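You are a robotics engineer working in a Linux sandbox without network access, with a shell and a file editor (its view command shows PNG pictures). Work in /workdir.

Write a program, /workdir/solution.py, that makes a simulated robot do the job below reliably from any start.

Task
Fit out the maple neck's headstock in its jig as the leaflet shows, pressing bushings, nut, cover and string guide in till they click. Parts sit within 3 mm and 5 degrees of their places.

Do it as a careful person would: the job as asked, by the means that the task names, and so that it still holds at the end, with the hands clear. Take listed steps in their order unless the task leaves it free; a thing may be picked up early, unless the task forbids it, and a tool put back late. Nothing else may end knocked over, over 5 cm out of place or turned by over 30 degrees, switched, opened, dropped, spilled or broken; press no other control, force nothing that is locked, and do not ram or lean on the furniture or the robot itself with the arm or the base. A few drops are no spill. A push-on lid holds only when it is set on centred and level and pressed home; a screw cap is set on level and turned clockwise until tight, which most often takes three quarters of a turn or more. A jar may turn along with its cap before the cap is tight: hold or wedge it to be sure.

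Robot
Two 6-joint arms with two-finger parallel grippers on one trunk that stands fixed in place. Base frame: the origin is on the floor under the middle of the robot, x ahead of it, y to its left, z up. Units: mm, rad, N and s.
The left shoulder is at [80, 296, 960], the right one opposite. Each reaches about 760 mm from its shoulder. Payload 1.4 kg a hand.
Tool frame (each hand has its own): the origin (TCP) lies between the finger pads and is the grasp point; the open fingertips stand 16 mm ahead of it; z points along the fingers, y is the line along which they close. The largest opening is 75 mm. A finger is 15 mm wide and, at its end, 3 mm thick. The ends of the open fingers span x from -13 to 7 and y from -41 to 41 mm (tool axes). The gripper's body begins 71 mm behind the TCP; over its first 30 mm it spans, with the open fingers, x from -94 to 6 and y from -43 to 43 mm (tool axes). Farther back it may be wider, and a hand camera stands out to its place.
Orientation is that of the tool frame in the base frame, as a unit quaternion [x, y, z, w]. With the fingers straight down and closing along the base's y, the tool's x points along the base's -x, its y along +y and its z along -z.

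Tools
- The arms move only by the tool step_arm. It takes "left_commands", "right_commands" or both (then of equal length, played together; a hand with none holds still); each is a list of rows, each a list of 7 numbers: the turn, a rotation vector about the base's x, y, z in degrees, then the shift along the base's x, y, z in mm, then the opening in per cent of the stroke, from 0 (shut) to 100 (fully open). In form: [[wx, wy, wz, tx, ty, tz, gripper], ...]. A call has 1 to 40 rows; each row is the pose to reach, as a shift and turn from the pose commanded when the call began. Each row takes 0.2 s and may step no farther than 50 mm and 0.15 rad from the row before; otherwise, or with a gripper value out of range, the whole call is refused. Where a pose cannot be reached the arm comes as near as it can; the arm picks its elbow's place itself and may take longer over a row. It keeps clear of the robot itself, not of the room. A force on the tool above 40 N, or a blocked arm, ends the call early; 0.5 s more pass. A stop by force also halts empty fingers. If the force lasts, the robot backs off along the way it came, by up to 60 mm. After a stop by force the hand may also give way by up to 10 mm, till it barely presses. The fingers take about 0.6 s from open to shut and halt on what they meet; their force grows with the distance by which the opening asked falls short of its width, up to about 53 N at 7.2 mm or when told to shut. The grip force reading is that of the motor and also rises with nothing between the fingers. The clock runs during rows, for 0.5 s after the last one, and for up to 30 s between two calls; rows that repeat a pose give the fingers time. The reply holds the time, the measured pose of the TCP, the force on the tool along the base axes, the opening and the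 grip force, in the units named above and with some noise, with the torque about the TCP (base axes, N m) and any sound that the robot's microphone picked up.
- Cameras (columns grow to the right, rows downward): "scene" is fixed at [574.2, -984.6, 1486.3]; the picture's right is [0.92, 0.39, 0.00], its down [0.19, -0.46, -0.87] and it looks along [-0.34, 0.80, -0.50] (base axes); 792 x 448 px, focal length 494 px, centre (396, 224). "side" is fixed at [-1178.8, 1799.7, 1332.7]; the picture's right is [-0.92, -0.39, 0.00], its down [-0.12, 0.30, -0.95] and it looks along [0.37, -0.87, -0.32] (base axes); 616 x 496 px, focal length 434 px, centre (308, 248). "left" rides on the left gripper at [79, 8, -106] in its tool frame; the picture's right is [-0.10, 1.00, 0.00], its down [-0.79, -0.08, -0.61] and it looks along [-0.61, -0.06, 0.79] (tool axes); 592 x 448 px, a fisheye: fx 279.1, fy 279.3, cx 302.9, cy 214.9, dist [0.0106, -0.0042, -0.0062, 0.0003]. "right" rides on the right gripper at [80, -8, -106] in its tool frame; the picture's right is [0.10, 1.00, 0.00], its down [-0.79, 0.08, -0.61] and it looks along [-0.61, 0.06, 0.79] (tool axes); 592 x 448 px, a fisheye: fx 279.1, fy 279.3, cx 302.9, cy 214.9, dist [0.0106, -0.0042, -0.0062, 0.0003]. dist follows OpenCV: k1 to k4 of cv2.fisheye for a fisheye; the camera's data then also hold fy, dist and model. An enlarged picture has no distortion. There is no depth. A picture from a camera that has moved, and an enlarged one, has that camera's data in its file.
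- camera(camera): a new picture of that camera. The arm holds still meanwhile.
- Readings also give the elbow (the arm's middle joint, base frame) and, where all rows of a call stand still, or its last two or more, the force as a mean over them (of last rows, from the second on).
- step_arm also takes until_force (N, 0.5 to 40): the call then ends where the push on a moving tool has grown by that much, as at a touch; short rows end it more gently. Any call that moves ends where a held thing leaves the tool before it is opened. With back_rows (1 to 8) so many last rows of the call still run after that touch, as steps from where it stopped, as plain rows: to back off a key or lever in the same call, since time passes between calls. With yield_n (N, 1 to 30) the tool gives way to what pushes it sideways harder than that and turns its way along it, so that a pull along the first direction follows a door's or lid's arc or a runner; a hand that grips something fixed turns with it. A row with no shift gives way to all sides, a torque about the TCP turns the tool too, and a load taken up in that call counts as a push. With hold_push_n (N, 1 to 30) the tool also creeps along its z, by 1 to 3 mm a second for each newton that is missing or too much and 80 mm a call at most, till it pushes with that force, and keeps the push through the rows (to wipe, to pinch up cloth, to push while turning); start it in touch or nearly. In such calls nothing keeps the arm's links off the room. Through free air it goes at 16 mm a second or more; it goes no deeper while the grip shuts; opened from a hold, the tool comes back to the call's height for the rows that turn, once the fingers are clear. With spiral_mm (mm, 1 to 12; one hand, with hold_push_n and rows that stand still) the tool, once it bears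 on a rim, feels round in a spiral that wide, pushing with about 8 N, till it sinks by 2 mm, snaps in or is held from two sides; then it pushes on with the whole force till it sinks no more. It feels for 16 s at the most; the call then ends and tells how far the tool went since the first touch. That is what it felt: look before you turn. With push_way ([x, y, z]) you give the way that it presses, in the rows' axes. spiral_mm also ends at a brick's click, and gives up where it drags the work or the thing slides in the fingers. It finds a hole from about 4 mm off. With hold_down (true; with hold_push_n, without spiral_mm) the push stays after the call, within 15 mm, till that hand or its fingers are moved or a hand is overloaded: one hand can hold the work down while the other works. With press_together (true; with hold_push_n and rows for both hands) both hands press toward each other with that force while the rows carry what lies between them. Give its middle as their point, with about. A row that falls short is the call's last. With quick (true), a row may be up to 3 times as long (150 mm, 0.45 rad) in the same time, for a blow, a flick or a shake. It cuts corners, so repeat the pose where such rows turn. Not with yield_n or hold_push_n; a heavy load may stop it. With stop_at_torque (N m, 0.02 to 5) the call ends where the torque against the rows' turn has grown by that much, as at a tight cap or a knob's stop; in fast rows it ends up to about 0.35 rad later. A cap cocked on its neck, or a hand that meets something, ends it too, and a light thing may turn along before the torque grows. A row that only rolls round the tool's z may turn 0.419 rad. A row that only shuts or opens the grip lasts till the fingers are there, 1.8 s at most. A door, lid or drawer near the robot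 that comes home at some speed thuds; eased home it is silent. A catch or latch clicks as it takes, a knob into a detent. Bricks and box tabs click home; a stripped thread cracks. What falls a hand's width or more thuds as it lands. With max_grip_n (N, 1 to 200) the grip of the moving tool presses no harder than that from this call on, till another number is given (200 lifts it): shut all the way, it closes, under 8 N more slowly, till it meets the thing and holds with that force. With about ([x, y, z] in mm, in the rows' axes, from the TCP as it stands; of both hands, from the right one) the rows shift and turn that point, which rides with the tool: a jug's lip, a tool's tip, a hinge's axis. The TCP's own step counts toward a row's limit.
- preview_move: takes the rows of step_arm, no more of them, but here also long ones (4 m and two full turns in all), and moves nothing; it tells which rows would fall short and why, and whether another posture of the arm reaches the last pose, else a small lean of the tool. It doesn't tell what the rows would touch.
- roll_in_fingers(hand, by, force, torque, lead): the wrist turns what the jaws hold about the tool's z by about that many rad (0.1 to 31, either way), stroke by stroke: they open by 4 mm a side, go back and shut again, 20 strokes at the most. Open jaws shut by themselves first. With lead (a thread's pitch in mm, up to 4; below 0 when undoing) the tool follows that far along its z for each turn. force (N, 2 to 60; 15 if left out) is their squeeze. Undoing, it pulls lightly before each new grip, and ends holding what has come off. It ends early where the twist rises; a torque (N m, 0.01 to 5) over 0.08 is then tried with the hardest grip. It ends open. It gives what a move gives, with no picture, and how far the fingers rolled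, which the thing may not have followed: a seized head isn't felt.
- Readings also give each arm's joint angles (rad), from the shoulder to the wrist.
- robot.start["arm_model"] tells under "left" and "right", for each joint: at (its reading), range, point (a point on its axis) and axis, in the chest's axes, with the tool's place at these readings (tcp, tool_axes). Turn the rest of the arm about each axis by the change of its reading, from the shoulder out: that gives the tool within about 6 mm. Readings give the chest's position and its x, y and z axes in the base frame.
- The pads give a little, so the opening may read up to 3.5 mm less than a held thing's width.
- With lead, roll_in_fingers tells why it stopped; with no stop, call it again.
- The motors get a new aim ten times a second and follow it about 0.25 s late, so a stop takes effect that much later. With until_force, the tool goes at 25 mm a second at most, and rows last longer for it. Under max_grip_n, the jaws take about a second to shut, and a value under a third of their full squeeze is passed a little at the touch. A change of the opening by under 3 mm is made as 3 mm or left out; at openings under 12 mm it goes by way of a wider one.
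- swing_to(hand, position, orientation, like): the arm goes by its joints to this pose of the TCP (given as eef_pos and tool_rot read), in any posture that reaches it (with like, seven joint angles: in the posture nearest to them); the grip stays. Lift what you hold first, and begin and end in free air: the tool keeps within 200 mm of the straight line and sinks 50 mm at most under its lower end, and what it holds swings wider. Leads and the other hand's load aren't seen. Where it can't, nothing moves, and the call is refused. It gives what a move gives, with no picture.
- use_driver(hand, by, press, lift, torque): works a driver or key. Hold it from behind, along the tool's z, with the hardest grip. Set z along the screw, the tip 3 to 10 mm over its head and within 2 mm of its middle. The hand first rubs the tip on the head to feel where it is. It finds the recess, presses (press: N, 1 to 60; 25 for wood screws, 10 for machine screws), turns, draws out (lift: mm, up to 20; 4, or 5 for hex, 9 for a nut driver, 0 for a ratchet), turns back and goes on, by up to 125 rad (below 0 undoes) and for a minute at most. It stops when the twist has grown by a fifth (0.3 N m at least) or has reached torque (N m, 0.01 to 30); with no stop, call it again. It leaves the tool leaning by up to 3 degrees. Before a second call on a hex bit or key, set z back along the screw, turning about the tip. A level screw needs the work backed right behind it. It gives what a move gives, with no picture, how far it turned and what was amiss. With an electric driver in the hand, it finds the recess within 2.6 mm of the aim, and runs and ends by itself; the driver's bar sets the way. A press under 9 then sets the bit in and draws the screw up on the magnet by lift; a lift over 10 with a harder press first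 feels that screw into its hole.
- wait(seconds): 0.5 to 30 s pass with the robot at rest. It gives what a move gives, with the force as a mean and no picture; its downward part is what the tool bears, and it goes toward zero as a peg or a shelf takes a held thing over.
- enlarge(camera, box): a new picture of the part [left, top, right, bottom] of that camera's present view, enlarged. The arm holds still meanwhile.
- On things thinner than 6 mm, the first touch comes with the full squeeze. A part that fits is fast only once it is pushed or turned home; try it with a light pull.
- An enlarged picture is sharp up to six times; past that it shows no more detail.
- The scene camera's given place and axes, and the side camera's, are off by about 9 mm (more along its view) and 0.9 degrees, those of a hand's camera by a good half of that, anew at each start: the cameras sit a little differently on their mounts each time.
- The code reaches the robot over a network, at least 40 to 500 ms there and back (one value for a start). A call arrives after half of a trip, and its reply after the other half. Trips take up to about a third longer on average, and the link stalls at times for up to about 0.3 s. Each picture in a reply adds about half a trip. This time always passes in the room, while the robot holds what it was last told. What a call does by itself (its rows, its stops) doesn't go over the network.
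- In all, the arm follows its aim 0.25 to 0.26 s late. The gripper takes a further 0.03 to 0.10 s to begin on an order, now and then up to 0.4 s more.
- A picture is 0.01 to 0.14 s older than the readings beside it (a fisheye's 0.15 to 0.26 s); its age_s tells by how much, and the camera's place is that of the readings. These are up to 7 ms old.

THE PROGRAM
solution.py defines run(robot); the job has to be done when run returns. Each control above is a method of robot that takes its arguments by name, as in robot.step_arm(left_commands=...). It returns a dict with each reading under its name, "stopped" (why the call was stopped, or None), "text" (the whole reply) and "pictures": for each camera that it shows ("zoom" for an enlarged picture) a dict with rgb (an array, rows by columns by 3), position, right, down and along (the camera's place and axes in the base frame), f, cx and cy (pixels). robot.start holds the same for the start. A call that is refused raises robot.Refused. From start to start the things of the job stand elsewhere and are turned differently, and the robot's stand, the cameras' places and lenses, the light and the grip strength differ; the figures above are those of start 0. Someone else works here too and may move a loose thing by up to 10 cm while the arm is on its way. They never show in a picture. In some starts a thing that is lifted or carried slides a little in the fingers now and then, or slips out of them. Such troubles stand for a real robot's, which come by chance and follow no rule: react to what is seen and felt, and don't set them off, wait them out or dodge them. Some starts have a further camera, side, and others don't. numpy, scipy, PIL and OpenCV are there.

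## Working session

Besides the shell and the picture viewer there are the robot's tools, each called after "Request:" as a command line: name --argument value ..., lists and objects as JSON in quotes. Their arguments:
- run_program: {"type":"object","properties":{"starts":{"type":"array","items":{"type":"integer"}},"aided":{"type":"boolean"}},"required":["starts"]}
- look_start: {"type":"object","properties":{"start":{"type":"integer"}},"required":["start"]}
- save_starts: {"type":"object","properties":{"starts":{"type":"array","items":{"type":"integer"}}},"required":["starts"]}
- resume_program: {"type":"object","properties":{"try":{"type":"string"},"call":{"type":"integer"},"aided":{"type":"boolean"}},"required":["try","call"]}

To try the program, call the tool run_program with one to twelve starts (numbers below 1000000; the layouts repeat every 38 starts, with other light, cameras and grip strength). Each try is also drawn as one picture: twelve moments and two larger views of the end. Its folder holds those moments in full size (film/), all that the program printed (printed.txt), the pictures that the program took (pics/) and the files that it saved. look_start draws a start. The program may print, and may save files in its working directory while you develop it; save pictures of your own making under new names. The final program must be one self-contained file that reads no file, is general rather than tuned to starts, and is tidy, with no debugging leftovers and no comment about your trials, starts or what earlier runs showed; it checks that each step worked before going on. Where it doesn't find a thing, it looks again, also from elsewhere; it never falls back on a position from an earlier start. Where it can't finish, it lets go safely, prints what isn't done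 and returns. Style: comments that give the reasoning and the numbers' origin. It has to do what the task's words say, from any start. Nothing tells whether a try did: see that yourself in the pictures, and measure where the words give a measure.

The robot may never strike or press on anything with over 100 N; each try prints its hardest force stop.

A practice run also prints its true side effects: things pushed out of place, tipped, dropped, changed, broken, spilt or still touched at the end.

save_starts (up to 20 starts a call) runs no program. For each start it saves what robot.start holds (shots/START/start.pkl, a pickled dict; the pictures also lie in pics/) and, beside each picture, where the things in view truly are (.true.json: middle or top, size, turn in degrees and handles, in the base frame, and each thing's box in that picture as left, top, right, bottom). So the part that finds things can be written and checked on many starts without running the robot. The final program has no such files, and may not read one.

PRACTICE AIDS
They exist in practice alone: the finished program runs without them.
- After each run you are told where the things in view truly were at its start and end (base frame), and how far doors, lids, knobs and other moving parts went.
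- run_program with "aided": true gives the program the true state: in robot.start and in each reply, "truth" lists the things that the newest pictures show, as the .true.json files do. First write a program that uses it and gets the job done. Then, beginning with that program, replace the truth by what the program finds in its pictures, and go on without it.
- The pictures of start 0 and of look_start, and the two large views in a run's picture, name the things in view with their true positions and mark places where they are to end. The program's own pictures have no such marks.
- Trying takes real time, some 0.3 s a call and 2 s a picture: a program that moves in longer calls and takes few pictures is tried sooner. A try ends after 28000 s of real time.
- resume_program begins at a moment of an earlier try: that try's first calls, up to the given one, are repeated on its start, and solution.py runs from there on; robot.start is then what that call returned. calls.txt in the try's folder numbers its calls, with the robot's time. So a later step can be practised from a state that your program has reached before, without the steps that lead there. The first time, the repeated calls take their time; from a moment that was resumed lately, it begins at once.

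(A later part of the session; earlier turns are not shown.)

```bash
cd /workdir; cat dev/src/c_vision.py
```

```text
# --------------------------------------------------------------------------- seeing

def to_pixels(lens, points):
    """Pixel places of points given in the camera's frame; (0, 0) is the first pixel's middle."""
    x, y, z = np.moveaxis(points, -1, 0)
    if 'dist' in lens:
        radius = np.hypot(x, y) + 1e-9
        angle = np.arctan2(radius, z)
        gain = angle * np.polyval(np.r_[lens['dist'][::-1], 1], angle ** 2) / radius
    else:
        gain = 1 / np.maximum(z, 1e-3)
    return np.stack([lens['cx'] + lens['f'] * gain * x, lens['cy'] + lens.get('fy', lens['f']) * gain * y], -1) - 0.5


def sample(image, pixels):
    return cv2.remap(image, pixels.astype('f4'), None, cv2.INTER_LINEAR)


def tones(rgb):
    """Lightness and yellowness as logarithms, which keep their contrast in a shadow."""
    return np.stack([np.log(rgb.mean(-1) + 40) * 1.4,
                     np.log((rgb[..., :2].mean(-1) + 12) / (rgb[..., 2] + 12)) * 1.2], -1)


class View:
    """A picture, the pose of the camera that took it, and the mask of its usable pixels."""

    def __init__(self, picture, T):
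        self.lens, self.T = picture, T
        self.rgb = cv2.GaussianBlur(picture['rgb'].astype('f4'), (0, 0), 0.7)
        self.uncover()

    def uncover(self):
        self.clear = np.zeros(self.rgb.shape[:2], 'u1')
        self.clear[4:-4, 4:-4] = 1

    def project(self, points):
        return to_pixels(self.lens, carry(inv(self.T), points))

    def cover(self, shape, T, margin=1.0, floor=-np.inf):
        """Rule out the pixels that a shape hides (above `floor`), and `margin` mm round them."""
        for solid in shape.solids:
            points = carry(T, solid.outline(carry(inv(T), self.T[:3, 3]), 3.0)[0])
            points = points[carry(inv(self.T), points)[:, 2] > 20]  # the rest lies far outside the picture
            if len(points) < 3 or points[:, 2].max() < floor:
                continue
            points[:, 2] = np.maximum(points[:, 2], floor)
            scale = self.lens['f'] / norm(points.mean(0) - self.T[:3, 3])
            outline = cv2.convexHull(np.clip(self.project(points), -9000, 9000).round().astype('i4'))
            cv2.fillConvexPoly(self.clear, outline, 0)
            cv2.polylines(self.clear, [outline], True, 0, int(2 * margin * scale) + 1)

    def edges(self, shape, T, floor=-np.inf):
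        """The shape's edges that should show here: points, tones, pixels, outward normals."""
        points, way, tone = shape.edges(carry(inv(T), self.T[:3, 3]))
        world = carry(T, points)
        pixels = self.project(world)
        along = unit(self.project(carry(T, points + 0.01 * way)) - pixels)
        keep = (sample(self.clear, np.clip(pixels, -9, 9000)[None])[0] > 0) & (world[:, 2] > floor)
        return points[keep], tone[keep], pixels[keep], along[keep][:, ::-1] * (-1, 1)


def find_edges(view, pixels, normals, tone, reach):
    """For each pixel, how far along its normal the nearest good edge lies, and how strong it is."""
    stride = np.maximum(reach / 12, 0.5)[:, None]
    offsets = np.arange(-16, 17) * stride
    line = pixels[:, None] + offsets[..., None] * normals[:, None]
    along = normals[:, None, ::-1] * (-1, 1) * np.maximum(stride, 0.8)[..., None]
    rgb = np.mean([sample(view.rgb, line + k * along) for k in range(-2, 3)], 0, float)
    # A logarithm would pull a blurred edge toward its dark side, so its tangent is used here.
    mean = rgb.mean(1, keepdims=True)
    profile = (tones(mean + 0.01 * (rgb - mean)) - tones(mean)) * 100
    drop = (profile[:, :-4] + profile[:, 1:-3] - profile[:, 3:-1] - profile[:, 4:]) / 2
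    plain = norm(drop)
    known = np.any(tone, axis=1)[:, None]
    strength = np.where(known, 0.75 * np.maximum((drop * tone[:, None]).sum(-1), 0) + 0.25 * plain, plain)
    strength *= sample(view.clear, line[:, 2:-2]) > 0
    left, middle, right = strength[:, :-2], strength[:, 1:-1], strength[:, 2:]
    peak = offsets[:, 3:-3] + 0.5 * stride * (left - right) / np.minimum(left + right - 2 * middle, -1e-6)
    merit = np.sqrt(middle) * (middle >= np.maximum(left, right)) * np.exp(-(peak / reach[:, None]) ** 2)
    pick = np.arange(len(pixels)), merit.argmax(1)
    return peak[pick], middle[pick] * (merit[pick] > 0)


class Fit:
    """A shape's pose from its edges in the views, starting at T, which is known to within `spread`.

    T: the pose found. info: what the pictures alone tell of it (inverse covariance of a nudge in
    the shape's frame). support: the share of the expected edges that are there. count: their number.
    """

    def __init__(self, shape, views, T, spread, reach=2.0, floor=-np.inf, frame=None):
        # `spread` holds in `frame`, if one is given. The 7th unknown: edges that all lie a little outside.
        local = np.eye(4) if frame is None else inv(frame) @ T
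        about = np.eye(7)
        about[:3, :3] = about[3:6, 3:6] = local[:3, :3]
        about[:3, 3:6] = np.cross(local[:3, 3], local[:3, :3].T).T
        prior = about.T @ np.diag(np.r_[spread, 0.1] ** -2.0) @ about
        self.T, self.info, self.support, self.count = T, np.zeros((6, 6)), 0.0, 0
        for radius in np.geomspace(reach, 0.5, 5).tolist() + [0.5]:
            rows = [self.measure(shape, view, radius, floor) for view in views]
            slope, miss, strength = (np.concatenate(column) for column in zip(*rows))
            if len(miss) < 8:
                return
            drift = np.r_[six_of(inv(T) @ self.T), 0]
            step = np.zeros(7)
            for _ in range(6):
                rest = miss - slope @ step
                # Edges are good to about 0.06 mm, but neighbours err alike: 40 count in full at most.
                weight = (strength / (strength + 0.08)) ** 2 / (1 + (3 * rest / radius) ** 2) ** 2
                weight *= min(1, 40 / len(miss)) / (0.06 * radius / 0.5) ** 2
                info = slope.T @ (slope * weight[:, None])
                step = np.linalg.solve(info + prior, slope.T @ (weight * miss) - prior @ drift)
            self.T = self.T @ nudge(step)
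        self.info = info[:6, :6] - np.outer(info[6, :6], info[6, :6]) / (info[6, 6] + prior[6, 6])
        self.support = np.mean((np.abs(miss - slope @ step) < 0.25) & (strength > 0.05))
        self.count = len(miss)

    def measure(self, shape, view, radius, floor):
        points, tone, pixels, normals = view.edges(shape, self.T, floor)
        if not len(points):
            return np.zeros((0, 7)), np.zeros(0), np.zeros(0)
        moved = view.project(carry(self.T, points[:, None] + 0.01 * np.eye(3))) - pixels[:, None]
        pull = (moved * normals[:, None]).sum(-1) / 0.01  # pixels along the normal for each mm
        scale = norm(pull)
        offset, strength = find_edges(view, pixels, normals, tone, np.maximum(radius * scale, 2.0))
        slope = np.c_[pull, np.cross(points, pull), scale] / scale[:, None]
        return slope, offset / scale, strength


def search(shape, view, poses, reach, grain=1.0, floor=-np.inf):
    """Slide the shape level, up to `reach` mm from each of the poses (which share one place).

    Gives the best pose and the share of the shape's edges that it explains. The picture is
    resampled on a level plane, `grain` mm a pixel, where sliding is a correlation.
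    """
    eye = view.T[:3, 3]
    drawn = []
    for T in poses:
        points, way, tone = shape.edges(carry(inv(T), eye))
        middle = np.array(view.clear.shape[::-1]) / 2
        keep = (np.abs(view.project(carry(T, points)) - middle) < 1.2 * middle).all(1)
        keep &= carry(T, points)[:, 2] > floor
        if keep.sum() < 8:
            return poses[0], 0.0
        drawn.append((carry(T, points[keep]), carry(T, (points + 0.01 * way)[keep]), tone[keep]))
    level = np.median(drawn[0][0][:, 2])

    def flatten(points):
        return (eye + (points - eye) * (level - eye[2]) / (points[:, 2:] - eye[2]))[:, :2] / grain

    every = flatten(np.vstack([d[0] for d in drawn]))
    low, pad = np.floor(every.min(0)).astype(int), int(reach / grain)
    size = np.ceil(every.max(0)).astype(int) - low + 1
    x, y = np.meshgrid(*(np.arange(a - pad, a + n + pad) * grain for a, n in zip(low, size)), indexing='ij')
    pixels = np.clip(view.project(np.dstack([x, y, np.full(x.shape, level)])), -9, 9000)
    blur = 0.4 * grain * view.lens['f'] / norm(drawn[0][0].mean(0) - eye)
    image = cv2.GaussianBlur(tones(sample(cv2.GaussianBlur(view.rgb, (0, 0), blur), pixels)), (0, 0), 1.0)
    clear = cv2.erode(sample(view.clear, pixels), np.ones((5, 5), 'u1')).astype('f4')
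    gx, gy = np.gradient(image, axis=(0, 1))
    # Every clear edge counts alike, so that a faint outline that fits beats a bright one that doesn't.
    gain = clear / np.sqrt((gx ** 2 + gy ** 2).sum(-1) + 0.04 ** 2)
    gx, gy = gx * gain[..., None], gy * gain[..., None]
    fields = [*np.moveaxis(np.dstack([gx, gy]), -1, 0), (gx ** 2 - gy ** 2).sum(-1), (2 * gx * gy).sum(-1), clear]
    best, found = -1.0, poses[0]
    for T, (points, ahead, tone) in zip(poses, drawn):
        place = flatten(points)
        tx, ty = unit(flatten(ahead) - place).T
        plain = ~np.any(tone, axis=1)
        weights = [*(-ty * tone.T), *(tx * tone.T), plain * (ty ** 2 - tx ** 2), plain * -2 * tx * ty, tx * 0 + 1]
        sums = []
        for field, weight in zip(fields, weights):
            stamp = np.zeros(size, 'f4')
            np.add.at(stamp, tuple((place.round().astype(int) - low).T), weight)
            sums.append(cv2.matchTemplate(field.astype('f4'), stamp, cv2.TM_CCORR) if weight.any() else 0)
        score = sum(sums[:-1]) / np.maximum(sums[-1], min(0.7 * len(place), 200))
        if score.max() > best:
            i, j = np.unravel_index(score.argmax(), score.shape)
            best, found = score.max(), shift((i - pad) * grain, (j - pad) * grain) @ T
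    return found, best


def spots(view, centre, reach, tone, size):
    """Places within `reach` of `centre`, at its height, where a patch under `size` mm has this tone."""
    x, y = np.meshgrid(*(np.arange(c - reach, c + reach) for c in centre[:2]), indexing='ij')
    places = np.dstack([x, y, np.full(x.shape, centre[2])])
    pixels = np.clip(view.project(places), -9, 9000)
    image = (tones(sample(view.rgb, pixels)) @ tone).astype('f4')
    clear = cv2.erode(sample(view.clear, pixels), np.ones((5, 5), 'u1')) > 0
    image[~clear] = np.median(image[clear]) if clear.any() else 0
    disc = cv2.getStructuringElement(cv2.MORPH_ELLIPSE, (size, size))
    image = cv2.GaussianBlur(cv2.morphologyEx(image, cv2.MORPH_TOPHAT, disc), (0, 0), size / 7)
    peaks = (image >= cv2.dilate(image, disc)) & (image > 0.12) & clear
    return places[peaks][np.argsort(-image[peaks])]
```

```bash
cd /workdir; cat dev/src/d_arm.py
```

```text
# --------------------------------------------------------------------------- calibration

class Sighting:
    def __init__(self, names, miss, root):
        self.names, self.miss, self.root, self.slopes = names, miss, root, None

    def rest(self):
        """What the sighting still misses by, in standard deviations."""
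        return self.root @ self.miss()


class Calibration:
    """Least squares over everything the hand cameras have seen of the neck, the jig and the fingers.

    The arms read some mm and degrees off, differently at each start. The unknowns are named
    blocks of numbers: each arm's errors and the poses of the things that serve as landmarks.
    """

    def __init__(self):
        self.value, self.prior, self.sightings = {}, {}, []

    def add(self, name, mean, spread):
        self.value[name] = np.array(mean, float)
        self.prior[name] = np.array(mean, float), np.array(spread, float)

    def slopes(self, names, miss):
        base, columns = miss(), []
        for name in names:
            value = self.value[name]
            for k in range(len(value)):
                value[k] += 1e-4
                columns.append((miss() - base) / 1e-4)
                value[k] -= 1e-4
        return np.array(columns).T

    def observe(self, names, miss, covariance):
        """`miss()` should be zero, within `covariance`, once the blocks `names` are right."""
        self.sightings.append(Sighting(names, miss, np.linalg.inv(np.linalg.cholesky(covariance))))
        for sighting in self.sightings[-8:]:  # older ones' slopes have settled
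            sighting.slopes = self.slopes(sighting.names, sighting.rest)
        ends = dict(zip(self.value, np.cumsum([len(v) for v in self.value.values()])))
        index = {name: np.arange(end - len(self.value[name]), end) for name, end in ends.items()}
        mean, spread = (np.concatenate(column) for column in zip(*self.prior.values()))
        for round_ in range(4):
            normal = np.diag(spread ** -2)
            pull = (mean - np.concatenate(list(self.value.values()))) / spread ** 2
            for sighting in self.sightings:
                where, rest = np.concatenate([index[name] for name in sighting.names]), sighting.rest()
                # A sighting that stays far off (a bad fit) loses its say.
                weight = 1 if round_ == 0 and sighting is self.sightings[-1] else 1 / (1 + (rest @ rest / 25) ** 2)
                normal[np.ix_(where, where)] += weight * sighting.slopes.T @ sighting.slopes
                pull[where] -= weight * sighting.slopes.T @ rest
            step = np.linalg.solve(normal, pull)
            for name in self.value:
                self.value[name] += step[index[name]]
        return norm(self.sightings[-1].rest())


# --------------------------------------------------------------------------- the arms

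def hand_at(place, tilt=0.0, yaw=0.0, lean=0.0):
    """A tool pose: fingers down and closing along y, tilted outward, leaning sideways, then turned."""
    return shift(*place) @ spin(z=yaw) @ spin(x=lean) @ spin(y=180 - tilt)


class Arm:
    """One arm with its camera. Poses given to it and read from it are true ones, as calibrated."""

    JOINTS = [0, 1, 3, 4, 5, 6]  # the third of the seven listed joints is a dummy
    # Measured by moving each joint to and fro: a joint stops this far (rad) short of its aim,
    FRICTION = np.array([4.3, 20, 9, 9, 8.3, 7.3]) / 1000
    DROOP = np.array([0, 3.2, 3, 0.4, 0, 0]) / 1000  # and its weight carries it this much farther down.
    STIFFNESS = np.array([80, 80, 80, 10, 10, 10])  # N m / rad, from pressing on the bench

    def __init__(self, robot, side, calibration):
        self.robot, self.side, self.calibration = robot, side, calibration
        start, model = robot.start, robot.start['arm_model'][side]
        chest = shift(*start['chest position'])
        self.home = np.array(model['at'])[self.JOINTS]
        self.limits = np.array(model['range'])[self.JOINTS]
        self.limits[2, 0] = 0.24  # here the elbow is stretched out
        self.pivots = carry(chest, model['point'])[self.JOINTS]
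        self.axes = unit(np.array(model['axis'])[self.JOINTS])
        self.twists = np.zeros((6, 4, 4))  # each joint's motion as a matrix, for Rodrigues' formula
        self.twists[:, :3, :3] = np.cross(np.eye(3), self.axes[:, None])
        self.twists[:, :3, 3] = np.cross(self.pivots, self.axes)
        self.tool_home = chest @ pose(model['tcp'], Rotation.from_matrix(np.transpose(model['tool_axes'])).as_rotvec())
        self.q = self.q_aim = self.home
        self.aim = None  # the pose last commanded, in the robot's own terms; None while unknown
        self.sense = np.zeros(6)  # which way each joint moved last
        self.opening, self.load, self.force = 75.0, 0.0, np.zeros(3)  # mm, N, N
        self.held = None  # the pose, in the tool's frame, of what the hand holds
        self.clicked = False
        self.take(start)
        self.lens = start['pictures'][side]
        axes = Rotation.from_matrix(np.transpose([self.lens[k] for k in ('right', 'down', 'along')]))
        self.mount = inv(self.forward(self.q)[0]) @ pose(self.lens['position'], axes.as_rotvec())
        # The errors: joint zeros, sag for each 100 mm of lever, play, the base's pose, the camera's.
        calibration.add(side, np.r_[[0] * 6, 0, 2, -0.5, 4, 4, 0, -2.8, -0.8, -0.3, 0, -1, -1, [0] * 12] / 1000,
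                        np.r_[[0.03] * 6, [0.002] * 6, [0.001] * 6, 4, 4, 10, 0.02, 0.02, 0.005, [5] * 3, [0.015] * 3])

    # ---- the robot's own model

    def forward(self, q):
        """The tool's pose at these joint angles (one set or many), and how it moves with each joint."""
        angle = (q - self.home)[..., None, None]
        links = np.eye(4) + np.sin(angle) * self.twists + (1 - np.cos(angle)) * (self.twists @ self.twists)
        chain = np.stack(list(itertools.accumulate(np.moveaxis(links, -3, 0), np.matmul)), -3)
        T = chain[..., 5, :, :] @ self.tool_home
        axes = (chain[..., :3, :3] @ self.axes[..., None])[..., 0]
        pivots = (chain[..., :3, :3] @ self.pivots[..., None])[..., 0] + chain[..., :3, 3]
        return T, np.swapaxes(np.concatenate([np.cross(axes, T[..., None, :3, 3] - pivots), axes], -1), -1, -2)

    def inverse(self, T, q=None, within=0.05):
        """Joint angles that come `within` so many mm of the pose(s), starting from `q`; NaN where there are none."""
        if q is None:
            out = T[..., :2, 3] - self.pivots[0, :2]
            bearing = np.arctan2(out[..., 1], out[..., 0])
            roll = wrap(np.arctan2(-T[..., 0, 1], T[..., 1, 1]) - bearing, 2 * np.pi)
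            q = np.stack(np.broadcast_arrays(bearing * self.axes[0, 2], 0.6, 1.4, 0.9, np.pi / 2, roll), -1)
        weight = np.repeat([1, 200], 3)
        for _ in range(25):
            now, jacobian = self.forward(q)
            miss, jacobian = gap(now, T) * weight, jacobian * weight[:, None]
            if np.all(norm(miss) < 0.01):
                break
            across = np.swapaxes(jacobian, -1, -2)
            damping = (1 + 80 * norm(miss))[..., None, None] * np.eye(6)  # keeps it steady where the pose is out of reach
            q = q + np.linalg.solve(across @ jacobian + damping, across @ miss[..., None])[..., 0]
            q = np.clip(q, *(self.limits + (-0.1, 0.1)).T)  # true angles may lie beyond the read ones
        return np.where(norm(miss)[..., None] < within, q, np.nan)

    # ---- the calibrated model

    def slip(self, q, sense):
        """How far the true joint angles lie from the readings `q`."""
        zero, sag, play = self.calibration.value[self.side][:18].reshape(3, 6)
        T, jacobian = self.forward(q)
        middle = T[..., :3, :3] @ (-44, 0, -100)  # of the hand, whose weight bends the arm
        lever = jacobian[..., 4, :] * middle[..., :1] - jacobian[..., 3, :] * middle[..., 1:2] - jacobian[..., 2, :]
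        return zero + sag * lever / 100 + play * sense

    def base(self):
        shoulder = shift(*self.pivots[0])
        return shoulder @ nudge(self.calibration.value[self.side][18:24]) @ inv(shoulder)

    def camera_mount(self):
        return self.mount @ nudge(self.calibration.value[self.side][24:])

    def state(self):
        """The joint readings, and toward which side the motors pull."""
        # No weight loads the base joint, so it stays on the side of its play that it last moved to.
        return self.q, np.r_[self.sense[0], np.tanh((self.q_aim - self.q) / 0.003)[1:]]

    def tool(self, state=None):
        q, sense = state or self.state()
        return self.base() @ self.forward(q + self.slip(q, sense))[0]

    def camera(self, state=None):
        return self.tool(state) @ self.camera_mount()

    def angles(self, T, within=0.05):
        """True joint angles for true pose(s); NaN if out of reach."""
        return self.inverse(inv(self.base()) @ T, within=within)

    def room(self, T):
        """How far (rad) the joints would stay from their stops at the pose(s); below 0 if out of reach."""
        q = np.nan_to_num(self.angles(T), nan=9.0)
        q = q - self.slip(q, 0)
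        return np.minimum(q - self.limits[:, 0], self.limits[:, 1] - q).min(-1)

    # ---- moving

    def call(self, control, **arguments):
        try:
            reply = getattr(self.robot, control)(**arguments)
        except self.robot.Refused as refusal:
            raise Failure(f'{control} was refused: {refusal}') from None
        self.clicked |= any(sound in str(reply.get('heard')) for sound in ('snap', 'click'))
        return reply

    def take(self, reply):
        read = pose(reply[self.side + '_eef_pos'], Rotation.from_quat(reply[self.side + '_tool_rot']).as_rotvec())
        coarse = np.array(reply[self.side + '_joint angles'])[self.JOINTS]
        fine = self.inverse(read, coarse)  # the pose is read finer than the angles are
        self.q = coarse if np.isnan(fine[0]) else fine
        self.width = reply[self.side + '_width']

    def swing(self, q):
        """Go to joint readings `q` by the robot's own planner. The commanded pose is known afterward."""
        T = self.forward(q)[0]
        self.take(self.call('swing_to', hand=self.side, position=T[:3, 3].tolist(), like=np.insert(q, 2, 0).tolist(),
                            orientation=Rotation.from_matrix(T[:3, :3]).as_quat().tolist()))
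        self.aim, self.q_aim = T, q

    def aims(self, path, force=(0, 0, 0), point=(0, 0, 0)):
        """The joint aims that make the arm run through true joint angles `path` in spite of its friction.

        On top of that it bears its load, and pushes with `force` (N) at `point` (tool frame).
        """
        path, far = np.array(path), self.q + self.slip(*self.state())
        senses = []
        for q in path:
            back = (q - far) * self.sense < -0.0015
            self.sense = np.where(back | (self.sense == 0), np.sign(q - far), self.sense)
            far = np.where((q - far) * self.sense > 0, q, far)
            senses.append(self.sense)
        T, jacobian = self.forward(path)
        force = np.broadcast_to(force, (len(path), 3))
        self.force, force = force[-1], force + (0, 0, self.load)
        wrench = np.c_[force, np.cross(T[:, :3, :3] @ point, force)]
        bend = (wrench[:, None] @ jacobian)[:, 0] / 1000 / self.STIFFNESS
        return list(path - self.slip(path, np.array(senses)) + self.FRICTION * senses - self.DROOP + bend)

    def through(self, poses):
        """True joint angles for a list of poses, or for the nearest ones where these are just out of reach."""
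        path = self.angles(np.array(poses), within=15)
        if np.isnan(path).any():
            raise Failure(f'the {self.side} arm cannot reach {poses[-1][:3, 3].round()}')
        return list(path)

    def line(self, start, goal, step):
        return self.through(between(start, goal, step))

    def way_to(self, goal, height):
        """True joint angles that rise to `height`, cross over and come down to the goal."""
        here = self.tool()
        above = [raised(T, max(0, height - T[2, 3])) for T in (here, goal)]
        up, down = self.line(here, above[0], 15), self.line(above[1], goal, 15)
        over = self.through(above[1:])[0]
        across = np.linspace(up[-1], over - (0.015, 0, 0, 0, 0, 0), 60)  # the base always comes from one side
        way = gap(*(self.forward(q)[0] for q in (across[:-1], across[1:])))
        count = int(max(norm(way[:, :3]).sum() / 35, norm(way[:, 3:]).sum() / 0.12)) + 2
        across = np.linspace(across[0], across[-1], count)
        T, jacobian = self.forward(across)
        # Joints that move evenly let the hand sink midway. The shoulder makes up for it.
        across[:, 1] += (np.linspace(T[0, 2, 3], T[-1, 2, 3], count) - T[:, 2, 3]) / jacobian[:, 2, 1]
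        return [*up, *across, across[-1], over, *down]  # the corners come twice, as the arm would cut them

    def rows(self, aims):
        """Rows for step_arm that command these joint aims, and the poses they stand for."""
        poses = self.forward(np.array(aims))[0]
        way = gap(self.aim, poses)
        opening = np.full(len(way), np.clip(self.opening / 0.75, 0, 100))
        return np.c_[np.degrees(way[:, 3:]), way[:, :3], opening].tolist(), poses

    def run(self, aims):
        run_arms({self: aims})

    def move(self, goal, step=20.0):
        aims = self.aims(self.line(self.tool(), goal, step))
        self.run(aims + aims[-1:] * 3)

    def travel(self, goal, height):
        aims = self.aims(self.way_to(goal, height))
        self.run(aims + aims[-1:] * 3)

    def glide(self, goal):
        """A short move by the joints, which wanders about half as much as one by rows."""
        self.swing(self.aims(self.through([goal]))[0])

    def land(self, goal, point, within, rise=6.0):
        """Come down on a pose till `point` (tool frame) stops about `within` mm (level, upright) of its place.

        The joints stick and slip, so small corrections don't work: each landing is off by about
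        1 mm at random, and the remedy is another landing. The hand rocks by 2 degrees on the
        way, so that every joint moves and takes up its play.
        """
        place, bias = carry(goal, point), np.zeros(3)
        rocks = np.array([shift(*place + (0, 0, rise)) @ pose(turn=turn) @ shift(*-place) @ goal
                          for turn in itertools.product((-0.03, 0, 0.03), repeat=3)])
        travel = np.nan_to_num(self.angles(goal) - self.angles(rocks))
        rock = rocks[np.minimum(travel[:, 0], np.abs(travel).min(1)).argmax()]  # the base comes from its usual side
        for count in range(1, 15):
            above = shift(*bias) @ rock
            aims = self.aims(self.line(self.tool(), above, 12) + self.through([above])
                             + self.line(above, shift(*bias) @ goal, 4))
            self.run(aims + aims[-1:])
            miss = place - carry(self.tool(), point)
            print('   land', count, miss, bias) if count == 14 else None  # DEV
            if np.all((norm(miss[:2]), abs(miss[2])) < np.multiply(within, 0.9 + 0.1 * count)):
                print('   land', count, miss, bias)  # DEV
                return
            bias = np.clip(bias + miss / min(count + 0.5, 4), -3.5, 3.5)
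        raise Failure(f'the {self.side} hand is kept from its place')

    def push(self, goal, force, point, rows=4):
        """Move toward a pose while the force (N) at `point` (tool frame) changes to `force`, and keep it."""
        forces = np.linspace(self.force, force, rows + 1)[1:]
        aims = self.aims(self.through(between(self.tool(), goal, count=rows)), forces, point)
        self.run(aims + aims[-1:])

    def ease(self):
        """Take the push off, without moving."""
        self.force = np.zeros(3)
        self.run(list(np.linspace(self.q_aim, self.q, 3)[1:]))

    def grip(self, opening):
        self.opening = opening
        self.run([self.q_aim])

    # ---- looking

    def look(self, points=None):
        """A picture: the camera's whole view, or the part that holds `points`, enlarged."""
        T = self.camera()
        if points is None:
            picture = self.call('camera', camera=self.side)['pictures'][self.side]
        else:
            pixels = to_pixels(self.lens, carry(inv(T), points))
            size = self.lens['rgb'].shape[1::-1]
            half = np.clip(np.ptp(pixels, axis=0).max() / 2, 40, 170)
            middle = np.clip((pixels.min(0) + pixels.max(0)) / 2, half, np.array(size) - half)
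            box = np.r_[middle - half, middle + half].tolist()
            picture = self.call('enlarge', camera=self.side, box=box)['pictures']['zoom']
        view = View(picture, T)
        view.arm, view.state, view.tool, view.width = self, self.state(), self.tool(), self.width
        return view

    def mount_miss(self, seen):
        return six_of(self.camera_mount() @ seen)

    def sight_fingers(self):
        """Learn where the camera sits from the fingertips, which must stand against a light ground."""
        shape = fingers(round(self.width, 1))
        view = self.look(carry(self.tool(), [(0, side * (self.width / 2 + 12), 0) for side in (-1, 1)]))
        view.T = self.camera_mount()
        fit = Fit(shape, [view], np.eye(4), (3, 3, 3, 0.02, 0.02, 0.02), 3.0)
        if fit.support > 0.6:
            covariance = np.linalg.inv(fit.info + np.eye(6) * 1e-3) + np.diag([0.1] * 3 + [0.005] * 3) ** 2
            self.calibration.observe([self.side], functools.partial(self.mount_miss, inv(view.T) @ fit.T), covariance)
        return fit


def run_arms(plans):
    """Command each arm's joint aims (lists of one length), one to a row."""
    plans = {arm: np.array([arm.q_aim, *aims]) for arm, aims in plans.items()}
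    ways = np.array([gap(*(arm.forward(q)[0] for q in (aims[:-1], aims[1:]))) for arm, aims in plans.items()])
    counts = np.maximum(norm(ways[..., :3]) / 45, norm(ways[..., 3:]) / 0.135).max(0).astype(int) + 1  # 50 mm, 0.15 rad
    plans = {arm: np.vstack([np.linspace(a, b, count + 1)[1:] for a, b, count in zip(aims, aims[1:], counts)])
             for arm, aims in plans.items()}
    for first in range(0, counts.sum(), 40):
        commands = {}
        for arm, aims in plans.items():
            commands[arm.side + '_commands'], poses = arm.rows(aims[first:first + 40])
            arm.next_aim = poses[-1], aims[first:first + 40][-1]
        reply = arm.call('step_arm', **commands)
        for arm in plans:
            arm.take(reply)
            arm.aim, arm.q_aim = arm.next_aim
        if reply['stopped']:
            for arm in plans:
                arm.swing(arm.q)  # a stop leaves the commanded pose somewhere on the way
            raise Failure(f"a move was stopped: {reply['stopped']}")


def hide_fingers(view, margin=1.5):
    view.cover(fingers(round(view.width, 1)), view.tool, margin)
    view.cover(PALM, view.tool)
    return view
```

```bash
cd /workdir; cat dev/src/e_world.py
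```

```text
# --------------------------------------------------------------------------- things and their grips

TILTS, YAWS = np.arange(-50, 51, 5), np.arange(0, 360, 15)  # the grips that are considered, in degrees
ANY_WAY, EITHER_WAY, ONE_WAY = range(24), (0, 12), (0,)  # as indices into YAWS
DOWN = np.array([0.0, 0.0, -1.0])


def around(point, radius):
    """The corners of an octahedron, to tell a camera which space to take in."""
    return np.asarray(point) + radius * np.vstack([np.eye(3), -np.eye(3)])


def turned(T, point, angles):
    """T turned about the vertical through `point`, by each of the angles (degrees)."""
    return [shift(*point) @ spin(z=angle) @ shift(*-np.asarray(point)) @ T for angle in angles]


def pinch(height, tips, tilt, yaw, lean=0.0):
    """The tool's pose that pinches the z axis at `height`, with the fingers' lowest edge at `tips`."""
    sine, cosine = np.sin(np.radians(tilt)), np.cos(np.radians(tilt))
    end, back, front = FINGER[0][:3]
    x = (back + front) / 2 + 4 * sine  # a tilted pad holds a flat thing near its lower corner
    z = end - (height - tips - max((front - x) * sine, (back - x) * sine)) / cosine
    return hand_at((0, 0, height), tilt, yaw, lean) @ shift(-x, 0, -z)


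@functools.lru_cache(16)
def hand_points(opening):
    """Points on the hand in the tool's frame: fingers, palm, wrist motor and camera."""
    sections = np.array(FINGER)
    points = [*itertools.product((-94, -45, 8), (-48, 0, 48), [-60]), *itertools.product([-130], (-45, 45), [-180]),
              *around((86, 0, -115), 20)]
    for z in (14.3, 7, -2, -12.4, -28, -46.7, -72):
        x0, x1, y0, y1 = (np.interp(-z, -sections[:, 0], column) for column in sections.T[1:])
        points += [(x, side * (opening / 2 + y), z) for x in np.linspace(x0, x1, 4) for y in (y0 - 4, y1) for side in (-1, 1)]
    return np.array(points)


@dataclasses.dataclass(eq=False)
class Kind:
    """A kind of loose part. Heights are in the part's own frame."""

    name: str
    shape: Shape
    tone: tuple  # its colour and
    size: int  # its breadth, for spotting it from afar
    width: float  # It is pinched where it is this wide,
    height: float  # at this height,
    tips: float  # with the fingers reaching down to here,
    grips: tuple  # and closing at one of these yaws.
    entry: float  # how far it goes into its hole
    over: float  # how far above its seat it first meets something: the hole's rim or the post's tip
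    feet: list  # It enters with one of these points of its lower edge first,
    inside: float  # aimed this far inside the hole,
    tip: float  # tipped by so many degrees,
    sunk: float  # and has entered once it is this far down.
    press: float = None  # the opening of the fingers whose tips can press it home; None if it sits loose
    round: bool = False

    def __post_init__(self):
        self.opening, self.top = self.width + 10, self.shape.points[:, 2].max()
        self.radius = norm(self.shape.points - (0, 0, self.height / 2)).max()
        self.grasps = np.array([[pinch(self.height, self.tips, tilt, yaw) for yaw in YAWS] for tilt in TILTS])
        self.barred = np.where(np.isin(range(len(YAWS)), self.grips), 0, np.inf)
        self.turns = ANY_WAY if self.round else ONE_WAY

    def ways(self, foot):
        """The level directions in which `foot` lies from the middle, and in which it slides to the hole's wall."""
        low = unit(np.array(foot) if self.round else np.sign(foot))
        return low, -low if self.over > self.entry else low  # a bore's wall lies outside its post

    def tipped(self, foot, inside, depth, tip):
        """The part's pose over its seat with `foot` so far inside the rim and below it, tipped by `tip` degrees."""
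        low, way = self.ways(foot)
        place = foot - inside * way + (depth - self.over) * DOWN
        return shift(*place) @ spin(*tip * np.cross(low, DOWN)) @ shift(*-np.array(foot))


HEADS = Kind('machine head', HEAD, GOLD, 31, width=5.8, height=28, tips=20, grips=ANY_WAY, entry=5, over=5,
             feet=oblong(0, 0, 0, 21.6, 17.6), inside=3.5, tip=8, sunk=3.0)
BUSHINGS = Kind('bushing', BUSHING, GOLD, 31, width=14.2, height=8.5, tips=4.8, grips=ANY_WAY, entry=6.1, over=19.1,
                feet=ring(0, 0, 0, 3.2, 6), inside=1.8, tip=12, sunk=4.0, press=8.5, round=True)
NUTS = Kind('nut', NUT, WHITE, 21, width=6, height=8.5, tips=6, grips=EITHER_WAY, entry=4.8, over=4.8,
            feet=[(0, 3, 0)], inside=2, tip=5, sunk=2.0, press=0)
COVERS = Kind('truss rod cover', COVER, BLACK, 45, width=30, height=9.2, tips=6.8, grips=EITHER_WAY, entry=7.2, over=7.2,
              feet=oblong(0, 0, 0, 8, 16), inside=3, tip=12, sunk=3.2, press=0)
GUIDES = Kind('string guide', GUIDE, STEEL, 21, width=12, height=15.5, tips=11, grips=ANY_WAY, entry=7.3, over=7.3,
              feet=ring(0, 0, 0, 2, 6), inside=1.6, tip=15, sunk=3.2, press=0, round=True)


class Thing:
    """A shape at pose T. A part also has a kind, and has no pose while it is lost or in a hand."""

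    def __init__(self, shape, T=None, kind=None):
        self.shape, self.T, self.kind = shape, T, kind
        self.seat = None  # once it is fitted: its pose in the frame of the jig or the neck


class Landmark(Thing):
    """A thing that lies level on the bench and whose pose is part of the calibration."""

    def __init__(self, calibration, shape, T):
        self.calibration, self.shape, self.name = calibration, shape, len(calibration.value)
        self.anchor = shift(T[0, 3], T[1, 3], BENCH) @ spin(z=yaw_of(T))
        calibration.add(self.name, np.zeros(6), (100, 100, 0.4, 0.0005, 0.001, 0.3))

    @property
    def T(self):
        return self.anchor @ nudge(self.calibration.value[self.name])

    def sighted(self, view, fit):
        """Feed a fit to the calibration. Gives how far off it stays, in standard deviations."""
        seen = inv(view.T) @ fit.T
        # What the arm's model leaves out: about 0.3 mm and 1.5 mrad at the fingertips.
        tips = inv(fit.T) @ view.tool
        spread = np.array([six_of(tips @ nudge(row) @ inv(tips)) for row in np.diag([0.3] * 3 + [0.0015] * 3)])
        covariance = np.linalg.inv(fit.info + np.diag([1e-4] * 3 + [1] * 3)) + spread.T @ spread
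        return self.calibration.observe([view.arm.side, self.name],
                                        functools.partial(self.miss, view.arm, view.state, seen), covariance)

    def miss(self, arm, state, seen):
        return six_of(inv(arm.camera(state) @ seen) @ self.T)


class Bench:
    """What is known to be where."""

    def __init__(self):
        self.neck = self.jig = self.rack = None
        self.parts = [Thing(kind.shape, kind=kind) for kind in [HEADS] * 6 + [BUSHINGS] * 6 + [NUTS, COVERS, GUIDES]]

    def all_of(self, kind):
        return [part for part in self.parts if part.kind is kind]

    def things(self, skip=None):
        return [thing for thing in [self.neck, self.jig, self.rack, *self.parts]
                if thing is not None and thing is not skip and thing.T is not None]

    @staticmethod
    def beside(points, T, body):
        """How far the points lie outside the footprint of a body at pose T (below 0: inside)."""
        ways = ring(0, 0, 0, 1, 16) @ spin(z=yaw_of(T))[:3, :3].T
        return (points @ ways.T - (carry(T, body) @ ways.T).max(0)).max(-1)

    def ground(self, place):
        """The height of the broad surface at a place: bench, rack, jig or neck."""
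        return max([BENCH] + [carry(thing.T, body)[:, 2].max() for thing in self.things() if thing.shape.bulk
                              and thing not in self.parts for body in thing.shape.bulk
                              if np.ptp(body[:, 0]) > 10 and self.beside(place, thing.T, body) < 0])

    def clearance(self, points, skip=None):
        """How clear the points are of everything: 1 stands for 6 mm beside a thing or 3 mm above it."""
        clear = (points[..., 2] - BENCH) / 3
        middle = points.reshape(-1, 3).mean(0)
        for thing in self.things(skip):
            for body in thing.shape.bulk:
                if self.beside(middle, thing.T, body) < 300:
                    above = (points[..., 2] - carry(thing.T, body)[:, 2].max()) / 3
                    low = above < 1
                    clear[low] = np.minimum(clear[low], np.maximum(above[low], self.beside(points[low], thing.T, body) / 6))
        return clear

    def mask(self, view, skip=None):
        """Rule out what the hand and the known parts (but one) hide in a view."""
        hide_fingers(view)
        for part in self.parts:
            if part is not skip and part.T is not None and norm(part.T[:3, 3] - view.T[:3, 3]) < 700:
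                view.cover(part.shape, part.T, 1.0, self.ground(part.T[:3, 3]))
        return view

    def free_spots(self):
        """Places on the bare bench, between its front edge and the jig, where a part can be set down."""
        spots = carry(self.jig.T, list(itertools.product(range(-215, -80, 25), range(-130, 400, 25), [0])))
        room = np.min([self.beside(spots, thing.T, body) for thing in self.things() for body in thing.shape.bulk], 0)
        return spots[room > min(50, room.max() - 5)]


def locate(shape, view, T, point, reach, swing, heights=(0,)):
    """Find a flat landmark near pose T: within `reach` mm at `point`, and `swing` degrees."""
    guesses = []
    for height in heights:
        poses = turned(raised(T, height), point, np.linspace(-swing, swing, 2 * int(swing / 1.5) + 1))
        guesses.append(search(shape, view, poses, reach, 1.5 if reach > 30 else 1.0))
    fits = [Fit(shape, [view], guess, (10, 10, 10, 0.06, 0.06, 0.06), 3.5 if len(heights) > 1 else 2.0, frame=shift(*point))
            for guess, _ in sorted(guesses, key=lambda guess: -guess[1])[:2]]
    return max(fits, key=lambda fit: fit.support)


def recognise(kind, view, poses, reach, floor):
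    """The fit of a part that stands within `reach` mm of one of the poses, as high up as they do."""
    guess, _ = search(kind.shape, view, poses, reach, 0.6, floor)
    level, eye = carry(guess, kind.shape.points)[:, 2].min(), view.T[:3, 3]
    roll = 0.001 if kind.round else 0.1
    fit = Fit(kind.shape, [view], guess, (3, 3, 1, 0.1, 0.1, roll), 2.0, floor)
    # One picture tells the direction of a part well and its distance badly, so it is slid along
    # the line of sight till it rests on its ground. A slight lean is taken for noise.
    T = fit.T
    leaning = lean_of(T) > 5
    if not leaning:
        middle = shift(z=kind.height / 2)
        T = shift(*(T @ middle)[:3, 3]) @ spin(z=yaw_of(T)) @ inv(middle)
    ray = T[:3, 3] - eye
    T = shift(*ray * (level - carry(T, kind.shape.points)[:, 2].min()) / ray[2]) @ T
    lean = 0.05 if leaning else 0.003
    return Fit(kind.shape, [view], T, (2, 2, 0.1, lean, lean, roll), 1.0, floor, frame=shift(*T[:3, 3]))


def vantage(arm, point, back, tilt=5, yaw=0):
    """A pose in reach, as near as can be to the one asked, that shows the point clear of the fingers."""
    grid = np.array(list(itertools.product(range(0, 55, 5), range(-90, 91, 10))))
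    aside = shift(0.325 * (106 + back) - 79, 0, -back)  # the point lies 18 degrees off the fingers' direction
    poses = np.array([hand_at(point, *angles) @ aside for angles in grid])
    cost = np.where(arm.room(poses) > 0.1, np.abs(grid - (tilt, yaw)) @ (1, 0.3), np.inf)
    if np.isinf(cost.min()):
        raise Failure(f'the {arm.side} arm cannot look at {np.round(point)}')
    return poses[cost.argmin()]


# --------------------------------------------------------------------------- choosing grips

CRUISE = BENCH + 72  # the tallest things in the way are the posts in the jig, 56 mm high


def awkwardness(bench, arm, part, tools, height):
    """How near each tool pose is to the arm's stops and to things other than the part; inf if it won't do."""
    room = np.minimum(arm.room(tools), arm.room(raised(tools, max(0, CRUISE - height) + 10)))
    clear = np.zeros(room.shape)
    if room.max() > 0.04:
        reached = tools[room > 0.04]
        points = hand_points(part.kind.opening) @ np.swapaxes(reached[:, :3, :3], 1, 2) + reached[:, None, :3, 3]
        clear[room > 0.04] = bench.clearance(points, part).min(1)
    return np.where(clear > 0.15, 3 * np.maximum(0, 1 - room / 0.25) ** 2 + 3 * np.maximum(0, 1 - clear) ** 2, np.inf)


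def grip_costs(bench, arm, part, T):
    """For each of the kind's grips, how bad it is with the part at T."""
    tools = T @ part.kind.grasps
    tilt = np.degrees(np.arcsin(-tools[..., 2, 0]))  # a level camera judges distance badly
    lean = np.degrees(np.arcsin(tools[..., 2, 1]))
    facing = np.cross(tools[..., :3, 1], (0, 0, 1))[..., :2] @ unit(T[:2, 3] - arm.pivots[0, :2])  # 1: straight out
    cost = awkwardness(bench, arm, part, tools, T[2, 3]) + ((tilt - 5) / 40) ** 2 + (lean / 25) ** 2 + 0.15 * (1 - facing)
    return np.where(tools[..., 2, 2] < -0.5, cost, np.inf)


def entry_costs(bench, arm, part, seat, grasps):
    """For each of the kind's feet and each grasp, how awkward the tipped entry is."""
    kind = part.kind
    return np.array([awkwardness(bench, arm, part, seat @ kind.tipped(foot, kind.inside, 0, kind.tip) @ grasps, seat[2, 3])
                     for foot in kind.feet])


def seat_costs(bench, arm, part, seat):
    """For each of the kind's grips, how bad it is for bringing the part into its seat."""
    kind = part.kind
    upright = grip_costs(bench, arm, part, raised(seat, 3 + max(0, kind.entry - kind.tips)))
    return upright + 0.5 * entry_costs(bench, arm, part, seat, kind.grasps).min(0) + kind.barred


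def match(take, put, turns):
    """The cheapest grip that serves at both ends of a move: its cost, the part's turn, its index."""
    total = take + np.array([np.roll(put, -turn, 1) for turn in turns])
    turn, *index = np.unravel_index(total.argmin(), total.shape)
    return total.min(), turns[turn], tuple(index)


def next_move(bench, arms, part, seat, end):
    """The next move that takes a part toward its seat: cost, arm, grasp, goal, and whether that is the seat.

    Only the first arm reaches the seats, at the costs `end`. A part that it can't bring there in one go is first
    set down on the bench, by either arm, where and how it suits.
    """
    kind, first = part.kind, arms[0]
    take = {arm: grip_costs(bench, arm, part, part.T) + kind.barred for arm in arms}
    cost, turn, index = match(take[first], end, kind.turns)
    moves = [(cost, first, kind.grasps[index], seat @ spin(z=YAWS[turn]), True)]
    detour = 1.2  # the cost of handling it twice
    if cost > detour + end.min() and kind is not GUIDES:  # the guide doesn't stand on its pin
        spots = bench.free_spots()
        for arm in (arm for arm in arms if take[arm].min() < np.inf):
            reach = np.max([np.abs(norm(spots[:, :2] - a.pivots[0, :2]) - 380) for a in (first, arm)], 0)
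            for spot in spots[np.argsort(reach + 0.1 * norm(spots - part.T[:3, 3]))[:6:3]]:
                there = {a: grip_costs(bench, a, part, shift(*spot)) for a in {first, arm}}
                for turn in ANY_WAY:
                    onward = match(np.roll(there[first], -turn, 1) + kind.barred, end, kind.turns)[0]
                    cost, _, index = match(take[arm], there[arm], [turn])
                    moves.append((cost + onward + detour, arm, kind.grasps[index], shift(*spot) @ spin(z=YAWS[turn]), False))
    return min(moves, key=lambda move: move[0])
```

```bash
cd /workdir; cat dev/src/f_job.py
```

```text
# --------------------------------------------------------------------------- finding things

class Eyes:
    """Calibrates the arms and keeps the picture of the bench up to date."""

    # Views (tilt, yaw, distance) that differ enough to tell an arm's errors apart.
    ROUND = ((25, -40, 90), (0, 50, 80), (30, 0, 70), (15, 80, 80), (10, -80, 80))

    def __init__(self, robot):
        self.calibration, self.bench = Calibration(), Bench()
        self.arms = self.right, self.left = [Arm(robot, side, self.calibration) for side in ('right', 'left')]
        self.busy = []  # the arms that are out over the bench

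    @staticmethod
    def rest_pose(arm):
        return hand_at((300, np.sign(arm.pivots[0, 1]) * 400, 950))

    def park(self, keep=None):
        for arm in self.busy:
            if arm is not keep:
                arm.travel(self.rest_pose(arm), CRUISE + 18)
        self.busy = [keep] if keep else []

    def go(self, arm, goal, hang=18.0):
        """Take the hand to a pose, over everything on the bench; `hang` mm hang below its TCP."""
        self.park(arm)
        arm.travel(goal, CRUISE + hang)

    def find(self, arm, shape, guess, point, reach, swing):
        """Make a landmark of the shape, whose `point` is within about `reach` mm of where `guess` puts it."""
        for aside in ((0, 0), (0, 90), (-60, -90), (80, 0), (60, 180), (60, -180)):
            T = shift(*aside) @ guess
            self.go(arm, vantage(arm, carry(T, point), 200, 10))
            view = self.bench.mask(hide_fingers(arm.look(), 8))
            T, _ = search(shape, view, turned(T, carry(T, point), np.arange(-swing, swing + 1, 1.5)), reach, 2.0)
            place = carry(T, point)
            try:
                self.go(arm, vantage(arm, place, 150))
            except Failure:
                continue
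            view = self.bench.mask(hide_fingers(arm.look(around(place, 120)), 8))
            fit = locate(shape, view, T, place, 40, 6, range(-24, 25, 8))
            print('find', s6(fit.T), fit.support, fit.count)  # DEV
            if fit.support > 0.68 and fit.count > 100:
                landmark = Landmark(self.calibration, shape, fit.T)
                landmark.sighted(view, fit)
                return landmark
        raise Failure('a thing that the job needs is not to be found')

    def sight(self, arm, landmark, point, tilt, yaw, back, shape=None, doubt=15):
        """Improve the calibration by one more view of a landmark, which may seem `doubt` mm off."""
        place = carry(landmark.T, point)
        self.go(arm, vantage(arm, place, back, tilt, yaw))
        view = self.bench.mask(hide_fingers(arm.look(around(place, 65 + doubt)), 8))
        fit = locate(shape or landmark.shape, view, landmark.T, place, doubt, 3 if doubt < 30 else 6,
                     (0,) if doubt < 30 else range(-24, 25, 8))
        good = fit.support > 0.68 and fit.count > 60
        off = carry(fit.T, point) - place  # DEV
        chi = landmark.sighted(view, fit) if good else -1
        print('sight', arm.side, point, tilt, yaw, off, '%.2f %d chi %.1f' % (fit.support, fit.count, chi))  # DEV
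        return good and chi < 10

    def study_neck(self, arm, places):
        """Sight the neck from all round, at these places along it. False if it has gone from its place."""
        missed = 0
        for view, y in zip(itertools.cycle(self.ROUND), places):
            seen = self.sight(arm, self.bench.neck, (0, y, HEADSTOCK if y < NUT_END else FRETBOARD), *view)
            missed = 0 if seen else missed + 1
            if missed == 2:
                return False
        return True

    def find_neck(self, guess, swing):
        for _ in range(3):
            self.bench.neck = self.find(self.right, NECK, guess, (0, 20, HEADSTOCK), 220, swing)
            if self.study_neck(self.right, (20, 20, 80, 100, 20, 260)):
                return
            guess, swing = self.bench.neck.T, 30
        raise Failure('the neck is not made out')

    def calibrate(self):
        bench, right, left = self.bench, self.right, self.left
        for arm in self.arms:
            arm.swing(arm.angles(self.rest_pose(arm)))
        # The headstock lies in front of the right arm, the jig some 200 mm behind it.
        self.find_neck(shift(350, -250, BENCH), 12)
        bench.jig = self.find(right, JIG, shift(*carry(bench.neck.T, (200, 0, 0))), (0, 0, PLATE), 180, 6)
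        for view in ((35, -35, 80), (30, 40, 80), (30, 0, 50), (10, 0, 70)):
            self.sight(right, bench.jig, (0, 0, PLATE), *view)
        self.sight_fingers(right, (-130, 0, 0))
        for _ in range(3):
            if (any(self.sight(left, bench.neck, (0, y, FRETBOARD), 5, 0, 150, doubt=45) for y in (500, 460))
                    and self.study_neck(left, (500, 480, 430, 400, 480, 260))):
                break
            self.find_neck(bench.neck.T, 30)
        else:
            raise Failure("the left camera does not make out the neck")
        self.sight_fingers(left, (-160, 400, 0))
        for view in ((15, 0, 90), (30, -30, 80)):
            self.sight(left, bench.jig, (0, 538, 42), *view, shape=CRADLE)
        bench.rack = Landmark(self.calibration, RACK, bench.jig.T @ RACK_BY_JIG)
        if not any([self.sight(left, bench.rack, (0, y, RACK_TOP), 5, 0, 110, doubt=6) for y in (210, -55)]):
            bench.rack = self.find(left, RACK, bench.rack.T, (0, 80, RACK_TOP), 120, 6)

    def sight_fingers(self, arm, place):
        """Sight the fingertips against the bench, near a place given in the jig's frame."""
        for step in range(5):
            self.go(arm, hand_at(raised(self.bench.jig.T @ shift(*place), 130)[:3, 3] + (-25 * step, 30 * step, 0), 5))
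            fit = arm.sight_fingers()
            print('fingers', s6(fit.T), fit.support)  # DEV
            if fit.support > 0.6:
                return
        raise Failure(f'the {arm.side} camera does not make out its fingers')

    def examine(self, arm, part, poses, reach):
        """Look for the part within `reach` mm of the poses. If it is there, it gets its new pose."""
        kind, place = part.kind, poses[0][:3, 3]
        view = self.bench.mask(arm.look(around(place + (0, 0, kind.height / 2), kind.radius + reach)), part)
        return self.read(view, part, poses, reach)

    def read(self, view, part, poses, reach):
        fit = recognise(part.kind, view, poses, reach, self.bench.ground(poses[0][:3, 3]) + 0.7)
        print('   see', part.kind.name, s6(fit.T), '%.2f %d' % (fit.support, fit.count))  # DEV
        if fit.support > 0.6 and fit.count > 40:
            part.T = fit.T
            return True
        return False

    def lost(self, kind):
        return [part for part in self.bench.all_of(kind) if part.T is None]

    def scan(self, arm, centre, kind, reach=220):
        """From high up, zoom in on each spot near `centre` that has the kind's colour."""
        bench = self.bench
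        self.go(arm, vantage(arm, centre, 220))
        view = bench.mask(arm.look())
        places = spots(view, centre + (0, 0, 12), reach, kind.tone, kind.size)
        print('scan', arm.side, centre, len(places))  # DEV
        for place in places[:12]:
            if not self.lost(kind):
                return
            if all(norm(part.T[:3, 3] - place) > 22 for part in bench.parts if part.T is not None):
                T = shift(*place[:2], bench.ground(place))
                self.examine(arm, self.lost(kind)[0], turned(T, place, [0] if kind.round else range(0, 360, 10)), 20)

    def hunt(self, kind, near):
        """Search the bench for the lost parts of a kind, beginning near a place."""
        grid = carry(self.bench.jig.T, list(itertools.product((-110, -210, 20), (-60, 140, 320, 500), [0])))
        for centre in [near, *sorted(grid, key=lambda centre: norm(centre - near))]:
            if not self.lost(kind):
                return
            arm = min(self.arms, key=lambda arm: norm(centre - arm.pivots[0]))
            self.scan(arm, np.r_[centre[:2], BENCH], kind)

    def survey(self):
        """Find all the parts: those of the rack at their places there, the machine heads on the bench."""
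        bench, left = self.bench, self.left
        places = [(NUTS, -78, RACK_TOP), (GUIDES, -42, 4), (COVERS, 0, 8)] + [(BUSHINGS, y, RACK_TOP) for _, y in PINS]
        for first in range(0, len(places), 3):
            self.go(left, vantage(left, carry(bench.rack.T, (0, places[first + 1][1], RACK_TOP)), 90))
            for kind, y, z in places[first:first + 3]:
                T = bench.rack.T @ shift(0, y, z)
                self.examine(left, self.lost(kind)[0], turned(T, T[:3, 3], [0] if kind.round else range(-15, 16, 5)), 18)
        self.hunt(HEADS, carry(bench.jig.T, (-100, 40, 0)))
        for kind, y, _ in places[:4]:
            self.hunt(kind, carry(bench.rack.T, (0, y, 0)))
```

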